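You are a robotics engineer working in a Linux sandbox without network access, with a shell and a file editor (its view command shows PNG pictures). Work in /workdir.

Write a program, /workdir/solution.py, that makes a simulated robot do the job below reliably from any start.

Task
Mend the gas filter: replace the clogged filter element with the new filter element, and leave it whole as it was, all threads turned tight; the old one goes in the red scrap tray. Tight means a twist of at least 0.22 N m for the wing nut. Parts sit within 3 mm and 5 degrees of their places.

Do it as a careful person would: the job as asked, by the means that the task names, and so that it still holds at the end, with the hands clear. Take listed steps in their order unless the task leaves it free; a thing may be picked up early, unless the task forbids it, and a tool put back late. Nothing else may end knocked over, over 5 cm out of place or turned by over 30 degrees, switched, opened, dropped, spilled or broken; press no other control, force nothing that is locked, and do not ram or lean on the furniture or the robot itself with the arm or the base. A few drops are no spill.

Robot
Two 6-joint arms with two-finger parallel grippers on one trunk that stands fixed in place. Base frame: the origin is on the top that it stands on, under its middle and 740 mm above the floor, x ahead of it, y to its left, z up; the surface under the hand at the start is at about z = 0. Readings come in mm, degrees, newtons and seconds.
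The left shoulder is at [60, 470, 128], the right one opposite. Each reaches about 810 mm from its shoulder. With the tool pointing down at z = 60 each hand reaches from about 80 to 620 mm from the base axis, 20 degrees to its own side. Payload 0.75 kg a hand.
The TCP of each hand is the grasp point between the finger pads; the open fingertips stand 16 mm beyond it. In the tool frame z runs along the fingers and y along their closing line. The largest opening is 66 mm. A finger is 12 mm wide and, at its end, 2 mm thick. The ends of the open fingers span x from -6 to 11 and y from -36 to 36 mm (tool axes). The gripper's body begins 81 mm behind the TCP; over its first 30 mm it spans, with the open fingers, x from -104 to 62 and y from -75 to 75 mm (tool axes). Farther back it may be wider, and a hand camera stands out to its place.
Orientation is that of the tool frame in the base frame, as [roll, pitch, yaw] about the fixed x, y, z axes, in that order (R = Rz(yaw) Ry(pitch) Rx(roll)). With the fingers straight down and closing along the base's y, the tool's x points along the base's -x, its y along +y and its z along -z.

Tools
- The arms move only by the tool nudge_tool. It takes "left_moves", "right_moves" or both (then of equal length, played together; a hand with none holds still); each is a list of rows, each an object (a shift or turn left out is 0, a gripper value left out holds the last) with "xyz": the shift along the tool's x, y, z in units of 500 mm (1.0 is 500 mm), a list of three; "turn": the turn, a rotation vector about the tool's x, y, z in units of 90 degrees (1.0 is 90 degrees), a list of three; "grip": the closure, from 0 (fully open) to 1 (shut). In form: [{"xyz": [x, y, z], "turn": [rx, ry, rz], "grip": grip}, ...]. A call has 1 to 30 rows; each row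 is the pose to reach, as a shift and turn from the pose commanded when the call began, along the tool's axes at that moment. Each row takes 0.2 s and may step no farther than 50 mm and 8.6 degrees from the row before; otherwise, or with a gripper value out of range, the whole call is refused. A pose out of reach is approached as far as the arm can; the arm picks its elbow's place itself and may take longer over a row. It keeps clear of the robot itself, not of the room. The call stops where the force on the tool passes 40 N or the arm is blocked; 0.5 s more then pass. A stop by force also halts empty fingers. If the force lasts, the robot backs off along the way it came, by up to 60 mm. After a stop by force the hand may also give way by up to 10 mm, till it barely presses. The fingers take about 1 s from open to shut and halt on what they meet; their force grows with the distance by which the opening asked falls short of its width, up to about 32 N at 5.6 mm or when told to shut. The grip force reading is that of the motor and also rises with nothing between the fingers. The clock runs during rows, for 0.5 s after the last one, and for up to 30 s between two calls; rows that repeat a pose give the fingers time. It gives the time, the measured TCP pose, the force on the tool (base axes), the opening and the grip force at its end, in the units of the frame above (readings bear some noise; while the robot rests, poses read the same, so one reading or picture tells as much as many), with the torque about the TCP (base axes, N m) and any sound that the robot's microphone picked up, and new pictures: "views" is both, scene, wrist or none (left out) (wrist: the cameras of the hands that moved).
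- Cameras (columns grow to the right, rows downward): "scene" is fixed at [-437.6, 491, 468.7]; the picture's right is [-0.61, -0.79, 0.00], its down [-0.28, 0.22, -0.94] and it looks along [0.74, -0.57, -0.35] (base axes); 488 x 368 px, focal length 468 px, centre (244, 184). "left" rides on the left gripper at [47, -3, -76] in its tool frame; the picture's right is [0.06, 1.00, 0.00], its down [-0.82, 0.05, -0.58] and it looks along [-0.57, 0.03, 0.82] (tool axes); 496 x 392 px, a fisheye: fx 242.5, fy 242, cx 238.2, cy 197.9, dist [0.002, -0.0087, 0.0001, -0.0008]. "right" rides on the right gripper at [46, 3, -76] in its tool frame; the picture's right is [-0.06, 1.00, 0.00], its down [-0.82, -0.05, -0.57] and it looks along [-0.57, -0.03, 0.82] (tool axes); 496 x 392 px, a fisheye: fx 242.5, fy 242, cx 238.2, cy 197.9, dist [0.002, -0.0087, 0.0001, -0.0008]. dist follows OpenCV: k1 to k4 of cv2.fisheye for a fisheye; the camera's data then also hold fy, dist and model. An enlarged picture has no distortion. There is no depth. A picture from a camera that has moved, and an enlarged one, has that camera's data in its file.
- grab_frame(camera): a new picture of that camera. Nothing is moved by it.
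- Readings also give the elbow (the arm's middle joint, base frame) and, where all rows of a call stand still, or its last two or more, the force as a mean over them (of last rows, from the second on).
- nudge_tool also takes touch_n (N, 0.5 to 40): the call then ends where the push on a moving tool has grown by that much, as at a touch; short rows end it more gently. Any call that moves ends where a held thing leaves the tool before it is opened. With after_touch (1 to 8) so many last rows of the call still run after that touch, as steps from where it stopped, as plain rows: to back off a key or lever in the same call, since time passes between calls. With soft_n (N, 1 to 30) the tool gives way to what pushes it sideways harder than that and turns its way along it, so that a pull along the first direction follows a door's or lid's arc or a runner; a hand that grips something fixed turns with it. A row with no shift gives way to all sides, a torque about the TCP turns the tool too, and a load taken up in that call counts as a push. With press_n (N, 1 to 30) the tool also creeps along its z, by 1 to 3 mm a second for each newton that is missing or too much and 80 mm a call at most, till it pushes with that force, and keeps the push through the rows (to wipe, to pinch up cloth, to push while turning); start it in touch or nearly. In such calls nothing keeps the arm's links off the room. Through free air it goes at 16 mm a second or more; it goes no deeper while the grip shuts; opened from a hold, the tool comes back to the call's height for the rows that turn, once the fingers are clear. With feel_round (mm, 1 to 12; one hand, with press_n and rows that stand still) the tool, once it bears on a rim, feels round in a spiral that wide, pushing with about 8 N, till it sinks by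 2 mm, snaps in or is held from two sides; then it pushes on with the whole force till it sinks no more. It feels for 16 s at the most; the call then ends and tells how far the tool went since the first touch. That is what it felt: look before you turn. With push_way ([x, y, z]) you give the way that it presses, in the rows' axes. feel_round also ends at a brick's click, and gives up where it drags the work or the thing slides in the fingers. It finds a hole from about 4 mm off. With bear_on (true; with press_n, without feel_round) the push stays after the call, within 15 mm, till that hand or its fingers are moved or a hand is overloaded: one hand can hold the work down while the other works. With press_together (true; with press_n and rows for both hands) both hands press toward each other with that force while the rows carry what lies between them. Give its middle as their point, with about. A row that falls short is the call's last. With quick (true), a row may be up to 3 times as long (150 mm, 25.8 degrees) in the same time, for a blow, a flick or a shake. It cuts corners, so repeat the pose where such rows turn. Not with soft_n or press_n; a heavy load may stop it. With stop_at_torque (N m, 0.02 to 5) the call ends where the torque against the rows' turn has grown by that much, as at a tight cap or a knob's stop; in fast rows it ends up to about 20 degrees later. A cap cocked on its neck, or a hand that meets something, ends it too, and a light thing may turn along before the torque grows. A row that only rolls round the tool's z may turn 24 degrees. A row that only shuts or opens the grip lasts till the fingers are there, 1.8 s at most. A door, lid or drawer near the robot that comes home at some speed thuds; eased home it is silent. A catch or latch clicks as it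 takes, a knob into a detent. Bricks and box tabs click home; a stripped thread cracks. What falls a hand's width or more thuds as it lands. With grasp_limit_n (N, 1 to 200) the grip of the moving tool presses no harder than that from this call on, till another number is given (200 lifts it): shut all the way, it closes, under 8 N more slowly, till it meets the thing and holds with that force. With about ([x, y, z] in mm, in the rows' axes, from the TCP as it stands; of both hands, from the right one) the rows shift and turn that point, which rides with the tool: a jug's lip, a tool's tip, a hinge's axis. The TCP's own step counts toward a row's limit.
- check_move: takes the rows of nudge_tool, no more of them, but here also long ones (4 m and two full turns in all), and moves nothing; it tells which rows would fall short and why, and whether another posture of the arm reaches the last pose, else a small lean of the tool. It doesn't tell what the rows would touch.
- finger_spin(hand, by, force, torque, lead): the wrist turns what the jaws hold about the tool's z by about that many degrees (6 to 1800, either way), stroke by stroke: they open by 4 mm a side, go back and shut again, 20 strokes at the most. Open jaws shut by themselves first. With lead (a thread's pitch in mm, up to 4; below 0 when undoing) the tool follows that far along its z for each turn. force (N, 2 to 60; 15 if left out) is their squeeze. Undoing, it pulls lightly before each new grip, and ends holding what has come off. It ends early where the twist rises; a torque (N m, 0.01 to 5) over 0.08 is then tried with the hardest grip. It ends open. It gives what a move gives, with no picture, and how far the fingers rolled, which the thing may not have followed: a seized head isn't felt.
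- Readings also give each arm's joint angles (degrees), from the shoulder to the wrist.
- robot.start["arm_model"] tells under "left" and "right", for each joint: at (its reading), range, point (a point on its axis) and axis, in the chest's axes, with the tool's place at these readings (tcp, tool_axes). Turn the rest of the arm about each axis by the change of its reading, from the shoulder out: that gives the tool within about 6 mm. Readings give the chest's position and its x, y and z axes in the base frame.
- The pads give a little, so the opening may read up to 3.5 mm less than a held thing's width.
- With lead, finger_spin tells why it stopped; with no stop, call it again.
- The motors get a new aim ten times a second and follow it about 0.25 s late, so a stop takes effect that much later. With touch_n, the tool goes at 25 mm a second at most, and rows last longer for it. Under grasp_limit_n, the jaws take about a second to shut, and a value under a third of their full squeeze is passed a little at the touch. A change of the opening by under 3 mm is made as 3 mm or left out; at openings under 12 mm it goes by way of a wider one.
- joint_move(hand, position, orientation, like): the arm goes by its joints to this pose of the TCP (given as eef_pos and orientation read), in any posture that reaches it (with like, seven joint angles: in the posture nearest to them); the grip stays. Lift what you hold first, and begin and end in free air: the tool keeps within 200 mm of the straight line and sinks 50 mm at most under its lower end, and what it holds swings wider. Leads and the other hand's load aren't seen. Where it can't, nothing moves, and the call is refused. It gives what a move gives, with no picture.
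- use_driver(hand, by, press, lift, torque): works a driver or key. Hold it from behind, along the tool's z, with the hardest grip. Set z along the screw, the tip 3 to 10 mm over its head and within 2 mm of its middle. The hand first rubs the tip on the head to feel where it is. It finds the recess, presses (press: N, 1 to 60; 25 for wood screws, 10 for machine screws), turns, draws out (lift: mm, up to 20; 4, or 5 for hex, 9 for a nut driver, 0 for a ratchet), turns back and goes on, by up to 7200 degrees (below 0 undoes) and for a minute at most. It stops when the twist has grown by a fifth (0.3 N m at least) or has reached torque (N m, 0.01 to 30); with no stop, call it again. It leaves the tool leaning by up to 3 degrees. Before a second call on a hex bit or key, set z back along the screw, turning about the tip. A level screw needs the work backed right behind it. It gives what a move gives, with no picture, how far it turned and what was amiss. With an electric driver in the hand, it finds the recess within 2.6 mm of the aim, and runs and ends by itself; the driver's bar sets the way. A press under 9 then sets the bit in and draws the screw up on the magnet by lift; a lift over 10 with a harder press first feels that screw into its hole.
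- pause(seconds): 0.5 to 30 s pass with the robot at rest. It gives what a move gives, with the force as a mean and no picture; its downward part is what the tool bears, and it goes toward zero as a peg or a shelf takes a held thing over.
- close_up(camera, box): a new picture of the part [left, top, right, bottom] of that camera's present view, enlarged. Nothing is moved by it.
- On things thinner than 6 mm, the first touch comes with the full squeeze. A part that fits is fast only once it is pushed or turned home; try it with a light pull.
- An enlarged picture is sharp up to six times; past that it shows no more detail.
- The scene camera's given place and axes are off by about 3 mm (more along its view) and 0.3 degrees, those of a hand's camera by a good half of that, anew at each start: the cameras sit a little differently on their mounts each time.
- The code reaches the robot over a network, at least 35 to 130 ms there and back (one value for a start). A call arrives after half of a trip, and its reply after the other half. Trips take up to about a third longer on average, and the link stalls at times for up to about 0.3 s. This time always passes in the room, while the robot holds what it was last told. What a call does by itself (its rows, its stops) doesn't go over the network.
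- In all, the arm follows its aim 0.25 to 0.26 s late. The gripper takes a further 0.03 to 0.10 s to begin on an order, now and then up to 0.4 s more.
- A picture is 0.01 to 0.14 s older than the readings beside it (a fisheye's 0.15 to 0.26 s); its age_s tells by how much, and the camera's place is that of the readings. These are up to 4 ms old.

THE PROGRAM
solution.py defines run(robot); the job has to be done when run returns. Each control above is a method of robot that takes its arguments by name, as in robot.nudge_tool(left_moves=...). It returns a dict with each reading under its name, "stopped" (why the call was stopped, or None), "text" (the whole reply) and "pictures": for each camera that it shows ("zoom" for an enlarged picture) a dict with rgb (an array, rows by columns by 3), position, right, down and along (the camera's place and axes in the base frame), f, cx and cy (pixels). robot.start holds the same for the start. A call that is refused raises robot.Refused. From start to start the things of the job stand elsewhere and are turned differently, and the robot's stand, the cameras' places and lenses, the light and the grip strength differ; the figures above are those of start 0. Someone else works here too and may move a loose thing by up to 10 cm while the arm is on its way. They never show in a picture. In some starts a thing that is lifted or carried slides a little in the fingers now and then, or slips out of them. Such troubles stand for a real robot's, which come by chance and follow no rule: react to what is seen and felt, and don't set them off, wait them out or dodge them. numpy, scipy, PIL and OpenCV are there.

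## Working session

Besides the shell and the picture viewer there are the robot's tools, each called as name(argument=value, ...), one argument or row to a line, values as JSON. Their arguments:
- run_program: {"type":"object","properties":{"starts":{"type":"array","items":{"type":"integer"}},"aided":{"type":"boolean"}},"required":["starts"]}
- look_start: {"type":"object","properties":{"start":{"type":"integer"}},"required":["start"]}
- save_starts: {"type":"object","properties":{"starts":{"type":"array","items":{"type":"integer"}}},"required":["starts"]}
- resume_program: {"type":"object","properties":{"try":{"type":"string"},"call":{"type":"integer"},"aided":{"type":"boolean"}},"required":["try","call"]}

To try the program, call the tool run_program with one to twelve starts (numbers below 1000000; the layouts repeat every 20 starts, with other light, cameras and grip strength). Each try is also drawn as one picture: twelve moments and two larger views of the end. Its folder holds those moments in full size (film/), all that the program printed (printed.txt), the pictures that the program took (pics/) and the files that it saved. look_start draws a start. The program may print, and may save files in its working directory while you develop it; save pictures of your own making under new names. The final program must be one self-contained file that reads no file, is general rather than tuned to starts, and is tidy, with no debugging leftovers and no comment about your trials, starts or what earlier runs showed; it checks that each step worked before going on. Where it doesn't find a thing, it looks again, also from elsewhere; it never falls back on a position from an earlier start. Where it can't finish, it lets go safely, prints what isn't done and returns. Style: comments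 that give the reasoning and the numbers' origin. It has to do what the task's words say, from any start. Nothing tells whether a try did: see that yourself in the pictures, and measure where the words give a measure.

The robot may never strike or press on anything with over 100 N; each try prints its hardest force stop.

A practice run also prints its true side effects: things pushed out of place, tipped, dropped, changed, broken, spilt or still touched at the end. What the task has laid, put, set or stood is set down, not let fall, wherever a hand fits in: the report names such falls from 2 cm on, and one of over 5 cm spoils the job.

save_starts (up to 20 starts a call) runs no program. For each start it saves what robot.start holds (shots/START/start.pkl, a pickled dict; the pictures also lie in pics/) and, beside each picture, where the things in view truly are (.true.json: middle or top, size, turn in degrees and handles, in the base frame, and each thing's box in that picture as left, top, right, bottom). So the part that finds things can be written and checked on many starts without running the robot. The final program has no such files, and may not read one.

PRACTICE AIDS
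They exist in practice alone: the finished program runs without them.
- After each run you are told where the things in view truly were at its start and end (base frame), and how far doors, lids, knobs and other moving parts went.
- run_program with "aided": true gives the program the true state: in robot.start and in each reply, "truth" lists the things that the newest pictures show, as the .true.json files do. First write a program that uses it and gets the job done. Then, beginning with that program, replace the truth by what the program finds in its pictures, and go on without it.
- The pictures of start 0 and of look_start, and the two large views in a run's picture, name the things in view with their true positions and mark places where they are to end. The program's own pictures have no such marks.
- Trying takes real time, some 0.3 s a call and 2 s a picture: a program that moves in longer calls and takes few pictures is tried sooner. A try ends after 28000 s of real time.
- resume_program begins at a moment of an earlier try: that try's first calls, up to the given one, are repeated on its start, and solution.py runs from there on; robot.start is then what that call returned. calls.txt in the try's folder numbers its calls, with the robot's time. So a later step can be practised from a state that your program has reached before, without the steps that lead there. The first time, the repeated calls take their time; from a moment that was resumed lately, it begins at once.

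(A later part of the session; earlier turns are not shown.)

run_program(
  starts=[153,154,155,156,157,158,159,160,161,162,163,164],
)

```text
start 153: the program ran to its end; ended at 812 s after 650 calls; force stops 0; side effects: none; picture: runs/033_start153/film.png
truly, at the start (base frame, mm): new filter element middle [366.0, -23.0, 16.0], turned -163.0 degrees; filter bowl middle [270.0, -60.0, 77.0], turned -90.0 degrees; red fibre washer middle [270.0, -60.0, 101.0], turned -90.0 degrees; wing nut middle [270.0, -60.0, 112.0], turned -90.0 degrees; scrap top [212.0, 194.0, 4.0], turned -123.0 degrees; leaflet middle [538.0, -78.0, 133.0], turned -92.0 degrees; red scrap tray middle [212.0, 194.0, 15.0], turned -123.0 degrees; washer stand middle [330.0, -300.0, 13.0], turned -90.0 degrees
truly, at the end (base frame, mm): new filter element middle [270.0, -60.0, 70.0], turned -159.0 degrees; filter bowl middle [271.0, -60.0, 77.0], turned -89.0 degrees; red fibre washer middle [271.0, -60.0, 101.0], turned -90.0 degrees; wing nut middle [270.0, -60.0, 112.0], turned -17.0 degrees; clogged filter element middle [216.0, 197.0, 20.0], turned -172.0 degrees; scrap top [212.0, 194.0, 4.0], turned -123.0 degrees; washer stand middle [329.0, -302.0, 13.0], turned -90.0 degrees; leaflet middle [538.0, -78.0, 133.0], turned -92.0 degrees; red scrap tray middle [212.0, 194.0, 15.0], turned -123.0 degrees
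The wing nut is tight, with a twist of about 0.37 N m.
The filter is mended.

start 154: the program ran to its end; ended at 693 s after 546 calls; force stops 0; side effects: none; picture: runs/033_start154/film.png
truly, at the start (base frame, mm): new filter element middle [227.0, -148.0, 16.0], turned -49.0 degrees; filter bowl middle [270.0, 40.0, 77.0], turned -90.0 degrees; red fibre washer middle [270.0, 40.0, 101.0], turned -90.0 degrees; wing nut middle [270.0, 40.0, 112.0], turned -90.0 degrees; scrap top [139.0, 223.0, 4.0], turned -122.0 degrees; washer stand middle [330.0, -200.0, 13.0], turned -90.0 degrees; leaflet middle [568.0, 137.0, 133.0], turned -73.0 degrees; red scrap tray middle [139.0, 223.0, 15.0], turned -122.0 degrees
truly, at the end (base frame, mm): new filter element middle [227.0, -148.0, 16.0], turned -49.0 degrees; filter bowl middle [270.0, 40.0, 77.0], turned -90.0 degrees; red fibre washer middle [270.0, 40.0, 102.0], turned -90.0 degrees; wing nut middle [391.0, -87.0, 6.0], turned -160.0 degrees; scrap top [139.0, 223.0, 4.0], turned -122.0 degrees; washer stand middle [330.0, -200.0, 13.0], turned -90.0 degrees; leaflet middle [568.0, 137.0, 133.0], turned -73.0 degrees; red scrap tray middle [139.0, 223.0, 15.0], turned -122.0 degrees
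Stopped: not found: wing nut. Not done: take the wing nut off; take the washer off; take the bowl off; put the clogged element in the scrap tray; put the new element in; put the bowl back; put the washer back; screw the wing nut on tight.

start 155: the program ran to its end; ended at 699 s after 564 calls; force stops 0; side effects: none; picture: runs/033_start155/film.png
truly, at the start (base frame, mm): new filter element middle [145.0, -307.0, 16.0], turned -49.0 degrees; filter bowl middle [220.0, -160.0, 77.0], turned -90.0 degrees; red fibre washer middle [220.0, -160.0, 101.0], turned -90.0 degrees; wing nut middle [220.0, -160.0, 112.0], turned -90.0 degrees; scrap top [203.0, 117.0, 4.0], turned -124.0 degrees; washer stand middle [280.0, -400.0, 13.0], turned -90.0 degrees; pipe tee middle [611.0, 400.0, 24.0], turned -65.0 degrees
truly, at the end (base frame, mm): new filter element middle [220.0, -160.0, 70.0], turned -23.0 degrees; filter bowl middle [220.0, -159.0, 77.0], turned -90.0 degrees; red fibre washer middle [220.0, -159.0, 101.0], turned -91.0 degrees; wing nut middle [220.0, -160.0, 112.0], turned -12.0 degrees; clogged filter element middle [201.0, 117.0, 20.0], turned -116.0 degrees; scrap top [203.0, 117.0, 4.0], turned -124.0 degrees; washer stand middle [280.0, -401.0, 13.0], turned -90.0 degrees; leaflet middle [517.0, -107.0, 133.0], turned -81.0 degrees; pipe tee middle [611.0, 400.0, 24.0], turned -65.0 degrees; red scrap tray middle [203.0, 117.0, 15.0], turned -124.0 degrees
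The wing nut is tight, with a twist of about 0.36 N m.
The filter is mended.

start 156: the program ran to its end; ended at 751 s after 598 calls; force stops 0; side effects: none; picture: runs/033_start156/film.png
truly, at the start (base frame, mm): new filter element middle [224.0, -190.0, 16.0], turned -145.0 degrees; filter bowl middle [270.0, -60.0, 77.0], turned -90.0 degrees; red fibre washer middle [270.0, -60.0, 101.0], turned -90.0 degrees; wing nut middle [270.0, -60.0, 112.0], turned -90.0 degrees; scrap top [169.0, 193.0, 4.0], turned -117.0 degrees; washer stand middle [330.0, -300.0, 13.0], turned -90.0 degrees; red scrap tray middle [169.0, 193.0, 15.0], turned -117.0 degrees; leaflet middle [521.0, -48.0, 133.0], turned -99.0 degrees
truly, at the end (base frame, mm): new filter element middle [270.0, -60.0, 70.0], turned -147.0 degrees; filter bowl middle [270.0, -59.0, 77.0], turned -91.0 degrees; red fibre washer middle [270.0, -59.0, 101.0], turned -134.0 degrees; wing nut middle [270.0, -60.0, 112.0], turned -10.0 degrees; clogged filter element middle [169.0, 187.0, 20.0], turned -161.0 degrees; scrap top [168.0, 190.0, 4.0], turned -117.0 degrees; washer stand middle [330.0, -299.0, 13.0], turned -90.0 degrees; leaflet middle [521.0, -48.0, 133.0], turned -99.0 degrees; red scrap tray middle [168.0, 190.0, 15.0], turned -117.0 degrees
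The wing nut is tight, with a twist of about 0.36 N m.
The filter is mended.

start 157: the program ran to its end; ended at 740 s after 565 calls; force stops 0; side effects: none; picture: runs/033_start157/film.png
truly, at the start (base frame, mm): new filter element middle [107.0, -307.0, 16.0], turned 17.0 degrees; filter bowl middle [270.0, -160.0, 77.0], turned -90.0 degrees; red fibre washer middle [270.0, -160.0, 101.0], turned -90.0 degrees; wing nut middle [270.0, -160.0, 112.0], turned -90.0 degrees; washer stand middle [330.0, -400.0, 13.0], turned -90.0 degrees; leaflet middle [456.0, -126.0, 133.0], turned -87.0 degrees; pipe tee middle [660.0, 400.0, 24.0], turned -65.0 degrees
truly, at the end (base frame, mm): filter bowl middle [270.0, -159.0, 77.0], turned -92.0 degrees; red fibre washer middle [269.0, -159.0, 101.0], turned -57.0 degrees; wing nut middle [270.0, -160.0, 112.0], turned -156.0 degrees; clogged filter element middle [147.0, 136.0, 20.0], turned -109.0 degrees; scrap top [145.0, 128.0, 4.0], turned -110.0 degrees; leaflet middle [456.0, -126.0, 133.0], turned -87.0 degrees; washer stand middle [331.0, -399.0, 13.0], turned -91.0 degrees; pipe tee middle [660.0, 400.0, 24.0], turned -65.0 degrees
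The wing nut is tight, with a twist of about 0.37 N m.
The filter is mended.

start 158: the program ran to its end; ended at 747 s after 588 calls; force stops 0; side effects: none; picture: runs/033_start158/film.png
truly, at the start (base frame, mm): new filter element middle [321.0, -61.0, 16.0], turned -103.0 degrees; filter bowl middle [220.0, -110.0, 77.0], turned -90.0 degrees; red fibre washer middle [220.0, -110.0, 101.0], turned -90.0 degrees; wing nut middle [220.0, -110.0, 112.0], turned -90.0 degrees; scrap top [117.0, 151.0, 4.0], turned -60.0 degrees; leaflet middle [518.0, -42.0, 133.0], turned -108.0 degrees; washer stand middle [280.0, -350.0, 13.0], turned -90.0 degrees; red scrap tray middle [117.0, 151.0, 15.0], turned -60.0 degrees
truly, at the end (base frame, mm): new filter element middle [220.0, -110.0, 70.0], turned -172.0 degrees; filter bowl middle [220.0, -110.0, 77.0], turned -160.0 degrees; red fibre washer middle [221.0, -110.0, 101.0], turned -89.0 degrees; wing nut middle [220.0, -110.0, 112.0], turned -12.0 degrees; clogged filter element middle [118.0, 150.0, 20.0], turned -18.0 degrees; scrap top [117.0, 151.0, 4.0], turned -60.0 degrees; washer stand middle [279.0, -351.0, 13.0], turned -90.0 degrees; leaflet middle [518.0, -42.0, 133.0], turned -108.0 degrees; red scrap tray middle [117.0, 151.0, 15.0], turned -60.0 degrees; pipe tee middle [611.0, 450.0, 24.0], turned -65.0 degrees
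The wing nut is tight, with a twist of about 0.37 N m.
The filter is mended.

start 159: the program ran to its end; ended at 682 s after 561 calls; force stops 0; side effects: none; picture: runs/033_start159/film.png
truly, at the start (base frame, mm): new filter element middle [211.0, -302.0, 16.0], turned 105.0 degrees; filter bowl middle [220.0, -160.0, 77.0], turned -90.0 degrees; red fibre washer middle [220.0, -160.0, 101.0], turned -90.0 degrees; wing nut middle [220.0, -160.0, 112.0], turned -90.0 degrees; scrap top [131.0, 130.0, 4.0], turned -118.0 degrees; washer stand middle [280.0, -400.0, 13.0], turned -90.0 degrees; pipe tee middle [611.0, 400.0, 24.0], turned -65.0 degrees; length of timber middle [610.0, -620.0, 19.0], turned -94.0 degrees
truly, at the end (base frame, mm): filter bowl middle [220.0, -160.0, 77.0], turned -90.0 degrees; red fibre washer middle [220.0, -160.0, 101.0], turned -75.0 degrees; wing nut middle [220.0, -160.0, 112.0], turned -10.0 degrees; clogged filter element middle [129.0, 131.0, 20.0], turned -142.0 degrees; scrap top [131.0, 130.0, 4.0], turned -118.0 degrees; washer stand middle [279.0, -402.0, 13.0], turned -90.0 degrees; pipe tee middle [611.0, 400.0, 24.0], turned -65.0 degrees; leaflet middle [533.0, -38.0, 133.0], turned -70.0 degrees
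The wing nut is tight, with a twist of about 0.36 N m.
The filter is mended.

start 160: the program ran to its end; ended at 765 s after 596 calls; force stops 0; side effects: none; picture: runs/033_start160/film.png
truly, at the start (base frame, mm): new filter element middle [367.0, -25.0, 16.0], turned 37.0 degrees; filter bowl middle [270.0, -60.0, 77.0], turned -90.0 degrees; red fibre washer middle [270.0, -60.0, 101.0], turned -90.0 degrees; wing nut middle [270.0, -60.0, 112.0], turned -90.0 degrees; scrap top [159.0, 147.0, 4.0], turned -82.0 degrees; leaflet middle [546.0, 30.0, 133.0], turned -78.0 degrees; washer stand middle [330.0, -300.0, 13.0], turned -90.0 degrees; red scrap tray middle [159.0, 147.0, 15.0], turned -82.0 degrees
truly, at the end (base frame, mm): new filter element middle [270.0, -60.0, 70.0], turned 17.0 degrees; filter bowl middle [270.0, -60.0, 77.0], turned -90.0 degrees; red fibre washer middle [270.0, -59.0, 101.0], turned -91.0 degrees; wing nut middle [270.0, -60.0, 112.0], turned -15.0 degrees; clogged filter element middle [155.0, 158.0, 20.0], turned -89.0 degrees; scrap top [159.0, 147.0, 4.0], turned -82.0 degrees; washer stand middle [329.0, -298.0, 13.0], turned -90.0 degrees; leaflet middle [546.0, 30.0, 133.0], turned -78.0 degrees; red scrap tray middle [159.0, 147.0, 15.0], turned -82.0 degrees
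The wing nut is tight, with a twist of about 0.39 N m.
The filter is mended.

start 161: the program ran to its end; ended at 746 s after 583 calls; force stops 0; side effects: none; picture: runs/033_start161/film.png
truly, at the start (base frame, mm): new filter element middle [173.0, -227.0, 16.0], turned -140.0 degrees; filter bowl middle [170.0, -60.0, 77.0], turned -90.0 degrees; red fibre washer middle [170.0, -60.0, 101.0], turned -90.0 degrees; wing nut middle [170.0, -60.0, 112.0], turned -90.0 degrees; scrap top [102.0, 165.0, 4.0], turned -111.0 degrees; washer stand middle [230.0, -300.0, 13.0], turned -90.0 degrees; leaflet middle [421.0, -52.0, 133.0], turned -88.0 degrees; pipe tee middle [561.0, 500.0, 24.0], turned -65.0 degrees
truly, at the end (base frame, mm): filter bowl middle [170.0, -60.0, 77.0], turned -16.0 degrees; red fibre washer middle [170.0, -60.0, 101.0], turned -90.0 degrees; wing nut middle [170.0, -60.0, 112.0], turned 2.0 degrees; clogged filter element middle [102.0, 164.0, 20.0], turned 18.0 degrees; scrap top [102.0, 165.0, 4.0], turned -111.0 degrees; washer stand middle [229.0, -301.0, 13.0], turned -90.0 degrees; leaflet middle [421.0, -52.0, 133.0], turned -88.0 degrees; red scrap tray middle [102.0, 165.0, 15.0], turned -111.0 degrees; pipe tee middle [561.0, 500.0, 24.0], turned -65.0 degrees
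The wing nut is tight, with a twist of about 0.36 N m.
The filter is mended.

start 162: the program ran to its end; ended at 690 s after 567 calls; force stops 0; side effects: none; picture: runs/033_start162/film.png
truly, at the start (base frame, mm): new filter element middle [169.0, -346.0, 16.0], turned 70.0 degrees; filter bowl middle [220.0, -160.0, 77.0], turned -90.0 degrees; red fibre washer middle [220.0, -160.0, 101.0], turned -90.0 degrees; wing nut middle [220.0, -160.0, 112.0], turned -90.0 degrees; scrap top [194.0, 79.0, 4.0], turned -115.0 degrees; washer stand middle [280.0, -400.0, 13.0], turned -90.0 degrees; pipe tee middle [611.0, 400.0, 24.0], turned -65.0 degrees; leaflet middle [511.0, -67.0, 133.0], turned -71.0 degrees
truly, at the end (base frame, mm): filter bowl middle [220.0, -160.0, 77.0], turned -90.0 degrees; red fibre washer middle [220.0, -159.0, 101.0], turned -87.0 degrees; wing nut middle [220.0, -160.0, 112.0], turned -17.0 degrees; clogged filter element middle [196.0, 90.0, 20.0], turned -91.0 degrees; scrap top [194.0, 79.0, 4.0], turned -115.0 degrees; washer stand middle [280.0, -401.0, 13.0], turned -90.0 degrees; pipe tee middle [611.0, 400.0, 24.0], turned -65.0 degrees; leaflet middle [511.0, -67.0, 133.0], turned -71.0 degrees; red scrap tray middle [194.0, 79.0, 15.0], turned -115.0 degrees
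The wing nut is tight, with a twist of about 0.37 N m.
The filter is mended.

start 163: the program ran to its end; ended at 753 s after 595 calls; force stops 0; side effects: none; picture: runs/033_start163/film.png
truly, at the start (base frame, mm): new filter element middle [308.0, -163.0, 16.0], turned -82.0 degrees; filter bowl middle [270.0, -60.0, 77.0], turned -90.0 degrees; red fibre washer middle [270.0, -60.0, 101.0], turned -90.0 degrees; wing nut middle [270.0, -60.0, 112.0], turned -90.0 degrees; scrap top [316.0, 162.0, 4.0], turned -79.0 degrees; red scrap tray middle [316.0, 162.0, 15.0], turned -79.0 degrees; leaflet middle [538.0, 60.0, 133.0], turned -79.0 degrees; washer stand middle [330.0, -300.0, 13.0], turned -90.0 degrees
truly, at the end (base frame, mm): new filter element middle [270.0, -60.0, 70.0], turned -13.0 degrees; filter bowl middle [269.0, -60.0, 77.0], turned -84.0 degrees; red fibre washer middle [270.0, -59.0, 101.0], turned -90.0 degrees; wing nut middle [270.0, -60.0, 112.0], turned -13.0 degrees; clogged filter element middle [319.0, 167.0, 20.0], turned -37.0 degrees; scrap top [315.0, 161.0, 4.0], turned -79.0 degrees; washer stand middle [330.0, -299.0, 13.0], turned -90.0 degrees; leaflet middle [538.0, 60.0, 133.0], turned -79.0 degrees; red scrap tray middle [315.0, 161.0, 15.0], turned -79.0 degrees
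The wing nut is tight, with a twist of about 0.37 N m.
The filter is mended.

start 164: the program ran to its end; ended at 757 s after 632 calls; force stops 0; side effects: none; picture: runs/033_start164/film.png
truly, at the start (base frame, mm): new filter element middle [158.0, -249.0, 16.0], turned 173.0 degrees; filter bowl middle [170.0, -110.0, 77.0], turned -90.0 degrees; red fibre washer middle [170.0, -110.0, 101.0], turned -90.0 degrees; wing nut middle [170.0, -110.0, 112.0], turned -90.0 degrees; scrap top [108.0, 181.0, 4.0], turned -55.0 degrees; pipe tee middle [561.0, 450.0, 24.0], turned -65.0 degrees; washer stand middle [230.0, -350.0, 13.0], turned -90.0 degrees; length of timber middle [560.0, -570.0, 19.0], turned -94.0 degrees
truly, at the end (base frame, mm): filter bowl middle [170.0, -110.0, 77.0], turned -81.0 degrees; red fibre washer middle [170.0, -110.0, 101.0], turned -112.0 degrees; wing nut middle [170.0, -110.0, 112.0], turned -4.0 degrees; clogged filter element middle [109.0, 176.0, 20.0], turned -53.0 degrees; scrap top [108.0, 181.0, 4.0], turned -55.0 degrees; washer stand middle [229.0, -352.0, 13.0], turned -90.0 degrees; pipe tee middle [561.0, 450.0, 24.0], turned -65.0 degrees; leaflet middle [361.0, 20.0, 133.0], turned -95.0 degrees; red scrap tray middle [108.0, 181.0, 15.0], turned -55.0 degrees
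The wing nut is tight, with a twist of about 0.37 N m.
The filter is mended.
```

```bash
cd /workdir && python3 dev/sum.py 033 | cut -c1-260; grep -n "MISHAP" -B14 -A8 runs/033_start154/dbg.txt | head -40 | cut -c1-200; grep -c . runs/033_start154/dbg.txt;  tail -4 runs/033_start157/dbg.txt | cut -c1-200;  grep "idle\|twists" runs/033_start157/dbg.txt | cut -c1-300
```

```text
153 lean[299] 10.0; lean[324] 20.0; lean[347] 19.74; score[273] -11.0; score[324] -5.0; tray [0.0]/[0.93]; left 0.08
154 [165] MISHAP the wing nut slipped in the fingers ; [232] MISHAP not found: wing nut ; [287] MISHAP not found: wing nut ; [340] MISHAP not found: wing nut ; [389] MISHAP not found: wing nut ; [441] MISHAP not found: wing nut ; [490] MISHAP not found: wing n
155 tray [0.0]/[0.97]; left 0.09
156 score[285] -14.0; tray [0.0]/[1.0]; left 0.06
157 n_lower 6; over -4.7; tray [0.0]/[1.0]; left 0.08
158 slide[262] clogged element -1.0 3.4 1; n_lower 6; over -6.7; tray [0.0]/[0.91]; left 0.07
159 slide[153] wing nut 0.4 2.6 -1; n_lower 6; tray [0.0]/[1.0]; left 0.07
160 tray [0.0]/[0.97]; left 0.08
161 slide[152] wing nut 0.2 2.5 0; slide[216] bowl 0.9 14.7 -0; slide[308] new element -0.0 2.6 0; over -3.9; tray [0.0]/[0.94]; left 0.09
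162 tray [0.0]/[0.95]; left 0.06
163 score[277] -14.0; tray [0.0]/[1.0]; left 0.09
164 slide[369] bowl -1.0 2.9 0; slide[404] bowl -0.7 6.5 -0; score[265] -5.0; tray [0.0]/[0.96]; left 0.07
52-[130]   rolled pos [278.39  35.84 125.89] rot [  0.12  -0.19 101.08] F [ -5.5 -13.2  -0.2] T [ 0.23 -0.04 -0.04] w 12.9 30.2 q6 -34.02 t 174.0 
53-[131]   pulled 0.2 pos [278.52  36.1  126.05] rot [ -0.1    0.62 101.44] F [ -6.8 -14.8 -12.2] T [ 0.31 -0.03  0.01] w 12.9 30.3 q6 -34.38 t 176.7 
54-[137]   shut on wing nut pos [279.64  30.58 124.87] rot [ -0.1   -0.37 -79.01] F [1.2 3.9 0.5] T [-0.02  0.03  0.02] w 12.9 30.0 q6 145.86 t 184.5 
55-[138]   rolled pos [278.1   38.14 125.39] rot [ -0.12   0.19 100.25] F [ 0.5 -0.2  0.2] T [ 0.27  0.06 -0.05] w 12.9 29.8 q6 -33.03 t 186.7 
56-[139]   pulled 0.2 pos [278.11  38.2  125.56] rot [ -0.32   0.83 100.62] F [ -4.3  -9.2 -14.1] T [ 0.34 -0.04 -0.03] w 12.9 30.0 q6 -33.4 t 189.3 
57-[145]   shut on wing nut pos [279.47  31.   128.07] rot [  0.13  -0.1  -80.21] F [-1.3 -2.8  0.2] T [ 0.09 -0.01 -0.01] w 12.9 30.3 q6 147.04 t 197.1 
58-[146]   rolled pos [282.33  33.62 128.31] rot [  0.27  -0.29 -10.82] F [ -6.8 -12.8  -2.5] T [ 0.19 -0.03 -0.04] w 12.9 29.7 q6 77.51 t 198.5 
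59-[147]   pulled 0.2 pos [282.47  33.92 128.55] rot [ -0.79   0.16 -10.64] F [ -6.6 -15.5 -12.3] T [ 0.25 -0.1  -0.03] w 12.9 29.8 q6 77.32 t 201.1 
60-[152]   shut on wing nut pos [281.84  33.76 131.3 ] rot [  0.49  -0.12 -10.73] F [0.7 1.5 1.2] T [-0.16  0.1   0.02] w 12.9 30.1 q6 77.41 t 206.8 
61-[153]   rolled pos [275.92  34.78 133.2 ] rot [ -0.07  -1.22 168.67] F [4.1 6.4 8.6] T [ 0.01  0.1  -0.07] w 2.2 30.1 q6 -101.47 t 209.0 
62-[154]   pulled 34.0 pos [276.35  35.17 167.22] rot [ -0.24  -1.64 169.01] F [ -6.9 -14.3  -4.7] T [ 0.16 -0.07 -0.03] w 2.2 30.0 q6 -101.82 t 211.6 
63-[157] park [390. -75.   0.] 72.11 130.86 
64-[162]   >> check_move None ['every row is in reach'] 
65-[162] best_pose -0.0 lean 0.5 score 33.5 33.5 
66:[165] MISHAP the wing nut slipped in the fingers 
67-[166]   recover pos [391.   -72.73 157.36] rot [ 0.64 -0.    0.19] F [ 9.6 11.6  0.8] T [ 0.11 -0.01  0.03] w 2.2 29.8 q6 50.35 t 225.5 
68-[169] park [390. -75.   0.] 72.11 130.86 
69-[173]   >> check_move None ['every row is in reach'] 
70-[173] best_pose -0.0 lean 0.0 score 35.0 35.0 
71-[182]       miss 2 [  0.7    0.64 -14.63] [ 1.8  1.4 -3.3] [50.09 33.95 51.68  1.11 93.72 50.52] 
72-[187]   wings 69.0 11.97 11.34 
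73-[187] measure wing nut [389.27 -85.77   0.02  -3.57] [ -0.73 -10.77   0.02] [0 7 0 0] [0.   0.26 0.   0.  ] [ 0.3   0.14  1.2  18.45] fits/020_measure.jpg data/021_measure.pkl
74-[187]   spot [ 392. -104.    0.] 0.33 
--
90-[210] survey 3  data/033_survey.pkl
91-[213] survey 4  data/034_survey.pkl
92-[213]   spot [ 382.33 -103.      0.  ] 0.3 
93-[215]   wings 42.0 19.4 18.18 
94-[215] measure wing nut [ 377.53 -102.78    0.01    0.82] [-4.8   0.22  0.01] [8 0 0 0] [0.21 0.   0.   0.  ] [ 0.77  0.34  1.19 16.16] fits/035_measure.jpg data/036_measure.pkl
95-[220] survey 5  data/037_survey.pkl
96-[224] survey 6  data/038_survey.pkl
97-[224]   spot [ -52. -116.    0.] 0.32 
98-[226]   wings 81.0 14.88 12.85 
99-[226] measure wing nut [ -48.31 -112.28   -0.03   -0.9 ] [ 3.69  3.72 -0.03] [0 9 0 0] [0.   0.47 0.   0.  ] [ 1.05  0.89  1.17 19.47] fits/039_measure.jpg data/040_measure.pkl
100-[230] survey 7  data/041_survey.pkl
101-[230]   spot [ 388. -101.    0.] 0.34 
102-[232]   wings 16.5 15.16 13.42 
103-[232] measure wing nut [391.16 -92.26  -0.03  -2.05] [ 3.16  8.74 -0.03] [8 9 0 0] [0.15 0.39 0.   0.  ] [ 0.37  0.12  1.18 17.08] fits/042_measure.jpg data/043_measure.pkl
104:[232] MISHAP not found: wing nut 
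105-[240]   wings 55.5 11.76 11.4 
309
[554]   rolled pos [ 278.37 -167.53  121.28] rot [-0.01 -0.2  -6.7 ] F [ 0.3 -1.3  0.6] T [ 0.17 -0.21  0.46] w 13.8 33.2 q6 62.03 t 725.9 
[556]   rolled pos [ 278.37 -167.62  121.28] rot [-0.   -0.22 -9.5 ] F [ 0.8 -1.   1.3] T [ 0.17 -0.25  0.56] w 13.8 33.1 q6 64.84 t 728.3 
[558]   rolled pos [ 278.38 -167.72  121.28] rot [  0.01  -0.15 -12.2 ] F [ 1.4 -1.   0.8] T [ 0.05 -0.16  0.53] w 13.8 32.8 q6 67.47 t 730.7 
[559]   twists [0.   0.   0.08 0.03 0.06 0.09 0.09 0.15 0.15 0.17 0.14 0.16 0.17 0.22 0.24 0.28 0.34 0.36 0.41] 13.8 
[525]   idle [ 0.06  0.09 -0.04  0.07  0.06  0.02  0.09  0.06  0.02  0.08  0.09] left 0.08 
[559]   twists [0.   0.   0.08 0.03 0.06 0.09 0.09 0.15 0.15 0.17 0.14 0.16 0.17 0.22 0.24 0.28 0.34 0.36 0.41] 13.8 
```

```bash
cd /workdir && wc -l src/*.py && cat src/70_job.py
```

```text
   86 src/10_geometry.py
  206 src/20_vision.py
   92 src/30_shapes.py
  241 src/40_hand.py
   56 src/45_room.py
  374 src/50_job.py
  225 src/60_carry.py
  317 src/70_job.py
 1597 total
# ---------------------------------------------------------------- the job

TWIST = 0.36   # N m beyond the wrist's friction: the task asks for 0.22, and the reading is good to about 0.06


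class Job(Carrier):
    """The steps of the job. Each goes on from wherever its thing is, so it can be begun again after a mishap."""

    # ---- the wing nut (M6, 1 mm a turn)

    def wind_back(self, way):
        """Rolls the open hand back for a stroke that tightens (way 1) or undoes the nut (-1); returns its axes.
        The hub slips in the jaws at 0.2 N m, so it gets the flats from which a wing comes to bear on a finger."""
        hand = self.hand
        roll = yaw_of(hand.axes) - (self.nut.yaw - way * FLAT)
        roll = wrap(hand.q[5] + roll + way * 78, 180) - way * 78 - hand.q[5]   # to within 168 of the wrist's middle
        axes = upright(yaw_of(hand.axes) - roll)
        if abs(roll) > 5:
            hand.roll(roll)
        return axes

    def grip_nut(self, way):
        """Takes the nut on the stud by its hub."""
        hand, nut = self.hand, self.nut
        for _ in range(3):
            axes = self.wind_back(way)
            tips = at_height(self.stud, max(nut.place[2] + 0.7, NUT_SEAT + 2))   # clear of the washer
            hand.go(tips - axes @ [NUT_X, 0, TIP], axes, within=1.2, z_within=1.4, pace=8)
            if self.close_on(nut):
                return
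            self.see_nut()
        raise Trouble('the wing nut could not be gripped')

    def see_nut(self):
        """Goes over the nut with open fingers and sees how its wings stand."""
        self.release_nut()
        self.travel(self.stud, upright(self.valve_yaw()))
        if not self.seen_on_stud(self.nut):
            raise Trouble('the wing nut is not on the stud')

    def turn_nut(self, angle, **options):
        """Turns the held nut clockwise about its own axis. Tells whether the stroke was stopped."""
        hand, nut = self.hand, self.nut
        before = hand.q[5]
        stopped = hand.roll(angle, about=[*nut.grip[0][:2], 0], **options)
        nut.yaw -= hand.q[5] - before
        nut.place = nut.place - UP * (hand.q[5] - before) / 360
        show(hand, '  rolled')
        return stopped

    def release_nut(self):
        self.held = None
        self.hand.set_opening(50)   # the wings span 36 mm, so the open fingers can go round them

    def pull_nut(self):
        """Pulls the held nut lightly upward, and tells whether it came off."""
        before = self.hand.pos[2]
        self.hand.press(4, UP, rows=10)
        show(self.hand, '  pulled %.1f' % (self.hand.pos[2] - before))
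        self.nut.on_stud = self.hand.pos[2] < before + 3.5   # on the thread it gives by under 1 mm
        return not self.nut.on_stud

    def unscrew(self):
        hand, nut = self.hand, self.nut
        self.see_nut()
        self.wind_back(-1)
        self.sight_valve()   # the hand's error differs with the wrist's turn
        for _ in range(24):
            self.grip_nut(-1)
            stroke = min(180, hand.q[5] + 170)
            if abs(nut.place[2] + stroke / 360 - STUD_TOP) < 0.15:
                stroke -= 110   # never let go just at the thread's end, where the nut might fall
            self.turn_nut(-stroke)
            if nut.place[2] > STUD_TOP - 1.5 and self.pull_nut():
                return hand.go(hand.pos + UP * 10, hand.axes)
            self.release_nut()
        raise Trouble('the wing nut does not come off')

    def start_thread(self):
        """Sets the held nut on the stud and gives it its first turns, till a light pull no longer lifts it."""
        hand, nut = self.hand, self.nut
        self.travel(self.stud)
        yaw = hand.q[0] + 130   # the wrist wound back for three quarters of a turn
        self.travel(self.stud, upright(yaw))
        for _ in range(5):
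            self.move_to(*self.pose_of_held(at_height(self.stud, STUD_TOP + 8), yaw), within=1.5)
            self.sight_valve()
            self.check_grip()
            pos, axes = self.pose_of_held(at_height(self.stud, STUD_TOP), yaw)
            hand.go(pos + UP * 5, axes, within=0.6, z_within=1.5, pace=4)
            for height in (2, -2.5):   # slowly; the arm's give turns the last 3 mm into a push of 5 to 10 N
                hand.step(pos + UP * height, axes, pace=1)
                log('  over stud', self.foot() - at_height(self.stud, STUD_TOP), hand.force)
            nut.place, nut.yaw = at_height(self.stud, STUD_TOP), self.yaw_of_held()
            self.turn_nut(270, pace=16)
            hand.relax()
            if not self.pull_nut():
                return
        raise Trouble('the wing nut would not start on its thread')

    def tighten(self, friction):
        """Turns on in small steps till the nut bears the full twist, in the mean of three readings at rest.
        Returns that twist, or None if the wrist came to its stop first."""
        hand, twists = self.hand, [0, 0]
        while hand.q[5] < 168:
            self.turn_nut(3)
            hand.rest(1)
            twists.append(hand.torque[2] - friction)
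            if np.mean(twists[-3:]) > TWIST:
                log('  twists', np.array(twists), hand.opening)
                hand.roll(-3)   # unloads the fingers before they open
                return np.mean(twists[-3:])
        return None

    def screw_on(self):
        hand, nut = self.hand, self.nut
        if nut.on_stud:
            self.see_nut()
        else:
            if not self.held:
                self.take(nut)
            self.start_thread()
        friction = [0.06]   # the twist read while the nut runs free; this first value is its usual size
        for _ in range(24):
            self.release_nut()
            self.grip_nut(1)
            start, near_seat = hand.q[5], nut.place[2] < NUT_SEAT + 1.2
            if not self.turn_nut(min(180, 170 - start), pace=8 if near_seat else 22.5, stop_at_torque=0.12):
                friction.append(hand.torque[2])
            elif nut.place[2] < NUT_SEAT + 1:   # six turns down: so all the parts under it are there and seated
                log('  idle', np.array(friction), 'left', nut.place[2] - NUT_SEAT)
                twist = self.tighten(np.median(friction))
                if twist:
                    print('The wing nut is tight, with a twist of about %.2f N m.' % twist)
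                    return self.let_go()
                self.see_nut()
            elif hand.q[5] < start + 45:   # stiff from the start of a stroke, high on the thread: it is cocked
                self.unscrew()
                raise Trouble('the wing nut jams on its thread')
        raise Trouble('the wing nut turns without getting tight')

    # ---- the other parts

    def onto_stand(self):
        """The washer waits on its stand's peg, where the fingers can reach down past its thin edge."""
        stand, washer = self.stand, self.washer
        for _ in range(5):
            self.find(stand)
            _, axes = self.best_pose([self.pose_of_held(stand.place + UP * PEG_FOOT, yaw) for yaw in YAWS], 48, [stand])
            self.travel(stand.place, axes)
            yaw = yaw_of(axes)   # 18 mm short of the peg, the washer does not hide the stand
            self.move_to(*self.pose_of_held(stand.place + UP * 45 - upright(yaw)[:, 0] * 18, yaw))
            self.check_grip()
            if (self.measure(stand, stand.place)
                    and self.lower_over(stand.place, yaw, stand.place[2] + PEG_TOP, stand.place[2] + PEG_FOOT)):
                self.let_go()
                if not self.measure(washer, stand.place + UP * PEG_FOOT) or apart(washer.place, stand.place) > 4:
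                    raise Trouble('the washer is not on its stand')
                return
        raise Trouble('the washer would not go onto its stand')

    def in_tray(self):
        """The clogged element shows in the tray as a patch that is dim and not red."""
        tray = self.tray
        view = self.view_of(tray)
        if not self.look_for(tray, view):
            self.find(tray)
            view = self.view_of(tray)
        places = np.mgrid[-52:53:4, -36:37:4, 20:21].reshape(3, -1).T @ about_z(tray.yaw).T + tray.place
        patches = places[:, None] + np.r_[ring(5, 0, n=8), ring(11, 0, n=16)]
        share = (view.match('-red', patches) * view.match('dark brown', patches)).mean(1).max()
        log('in tray', share, data=keep_data(view, (tray.place, tray.yaw)))
        return share > 0.5

    def scrap(self):
        """Sets the clogged element down in the tray; where the tray is far, the hand leans to reach it."""
        old, tray = self.old, self.tray
        if not self.held:
            if not old.on_stud and self.in_tray():
                return
            self.take(old)
        for _ in range(4):
            self.find(tray)
            floor = at_height(tray.place, 4)
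            _, axes = self.best_pose([self.pose(floor, upright(yaw), old.grip[0]) for yaw in YAWS], 54, [tray])
            self.travel(floor, axes)
            self.check_grip()
            self.move_to(*self.pose(floor + UP * 60, axes, old.grip[0]), within=5)
            share = self.hand.look().match('teal', floor + ring(38, 0)).mean()
            log('  tray below', share)
            if share < 0.1:   # the tray is still there
                self.set_down(floor, axes)
                if not self.in_tray():
                    raise Trouble('the clogged element is not in the tray')
                old.place = None
                return
        raise Trouble('the scrap tray does not stay in its place')

    def take_off(self, thing):
        """Takes the nut, the washer or the bowl off the filter and puts it by."""
        if not self.held:
            if thing is self.nut and thing.on_stud:
                self.unscrew()
            else:
                self.take(thing)
        if thing is self.washer:
            self.onto_stand()
        else:
            self.park()

    def put_on(self, thing):
        """Puts the new element, the bowl or the washer over the stud, and sees that it sits on its seat."""
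        yaw = self.valve_yaw()
        for _ in range(5):
            if not self.held:
                if thing.on_stud and thing.place[2] < thing.seat + 3 and abs(thing.tilt) < 5:
                    thing.place = at_height(self.stud, thing.seat)
                    return
                self.take(thing)
            self.travel(self.stud, upright(yaw))
            self.move_to(*self.pose_of_held(at_height(self.stud, STUD_TOP + 8), yaw), within=1.5)
            self.sight_valve()
            self.check_grip()
            if self.lower_over(self.stud, yaw, thing.entry, thing.seat):
                self.let_go()
                if not self.seen_on_stud(thing):
                    raise Trouble('the %s is not on the stud' % thing.name)
        raise Trouble('the %s would not go onto its seat' % thing.name)

    # ---- the whole

    def recover(self, thing):
        """After a mishap: backs off, and finds out whether the thing is still held, on the stud or elsewhere."""
        hand = self.hand
        if self.held and thing.on_stud:
            self.release_nut()
        if self.held:
            hand.set_opening(0)   # a stop may have halted empty fingers
            tips = hand.pos + hand.axes @ [PAD_X, 0, TIP]
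            low = tips[2] < (STUD_TOP + 3 if apart(tips, self.stud) < 15 else PEG_TOP + 15)
            show(hand, '  recover')
            # Low down, the fingers may have shut on the stud or the peg, and nothing can fall far: let go.
            if hand.opening < 2 or low and abs(hand.opening - thing.width) > 3:
                thing.place, self.held = self.foot(), None
                hand.set_opening(min(66, thing.width + 20))
        hand.step(*self.pose(hand.pos + UP * 20, hand.axes, np.zeros(3)), pace=5)
        if self.held:
            if not self.still_held():
                self.lay_down()
                thing.fallen = True
            return
        hand.set_opening(66)
        if apart(thing.place, self.stud) < 30:
            self.travel(self.stud, upright(self.valve_yaw()))
            if self.seen_on_stud(thing):
                return
        thing.fallen = True
        if thing.place[2] > PEG_TOP + 5:   # `find` begins its search below the place where it was lost
            thing.place = at_height(thing.place, 0)

    def see_through(self, thing, step):
        """Does a step with a thing; where that does not work, it recovers and begins the step again."""
        for attempt in range(8):
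            try:
                if attempt and thing:
                    self.recover(thing)
                return step()
            except (Trouble, self.robot.Refused) as trouble:
                mishap = trouble
                log('MISHAP', str(trouble))
                peek(self)
        raise mishap

    def withdraw(self):
        """Puts down whatever is still held, and takes the hand up and away from the filter."""
        if self.held and self.held.on_stud:
            self.release_nut()
        elif self.held:
            try:
                self.lay_down()
            except Trouble:   # then on whatever is below; a press goes 80 mm at most
                for _ in range(3):
                    self.hand.press(4, -UP, rows=25)
                self.held = None
        self.hand.set_opening(66)
        if self.stud is not None:
            self.travel(at_height(self.stud, 230) - [0, 80, 0])

    def mend(self):
        nut, washer, bowl = self.nut, self.washer, self.bowl
        todo = [('find the valve', None, self.prepare),
                ('find the loose things', None, lambda: self.survey([self.new, self.stand, self.tray])),
                ('take the wing nut off', nut, lambda: self.take_off(nut)),
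                ('take the washer off', washer, lambda: self.take_off(washer)),
                ('take the bowl off', bowl, lambda: self.take_off(bowl)),
                ('put the clogged element in the scrap tray', self.old, self.scrap),
                ('put the new element in', self.new, lambda: self.put_on(self.new)),
                ('put the bowl back', bowl, lambda: self.put_on(bowl)),
                ('put the washer back', washer, lambda: self.put_on(washer)),
                ('screw the wing nut on tight', nut, self.screw_on)]
        try:
            while todo:
                log('=====', todo[0][0])
                self.see_through(*todo[0][1:])
                peek(self)
                todo.pop(0)
            print('The filter is mended.')
        except (Trouble, self.robot.Refused) as trouble:
            log(traceback.format_exc())
            peek(self)
            print('Stopped: %s. Not done: %s.' % (trouble, '; '.join(what for what, *_ in todo)))
        try:
            self.withdraw()
        except (Trouble, self.robot.Refused) as trouble:
            print('The hand could not be cleared away: %s.' % trouble)
```

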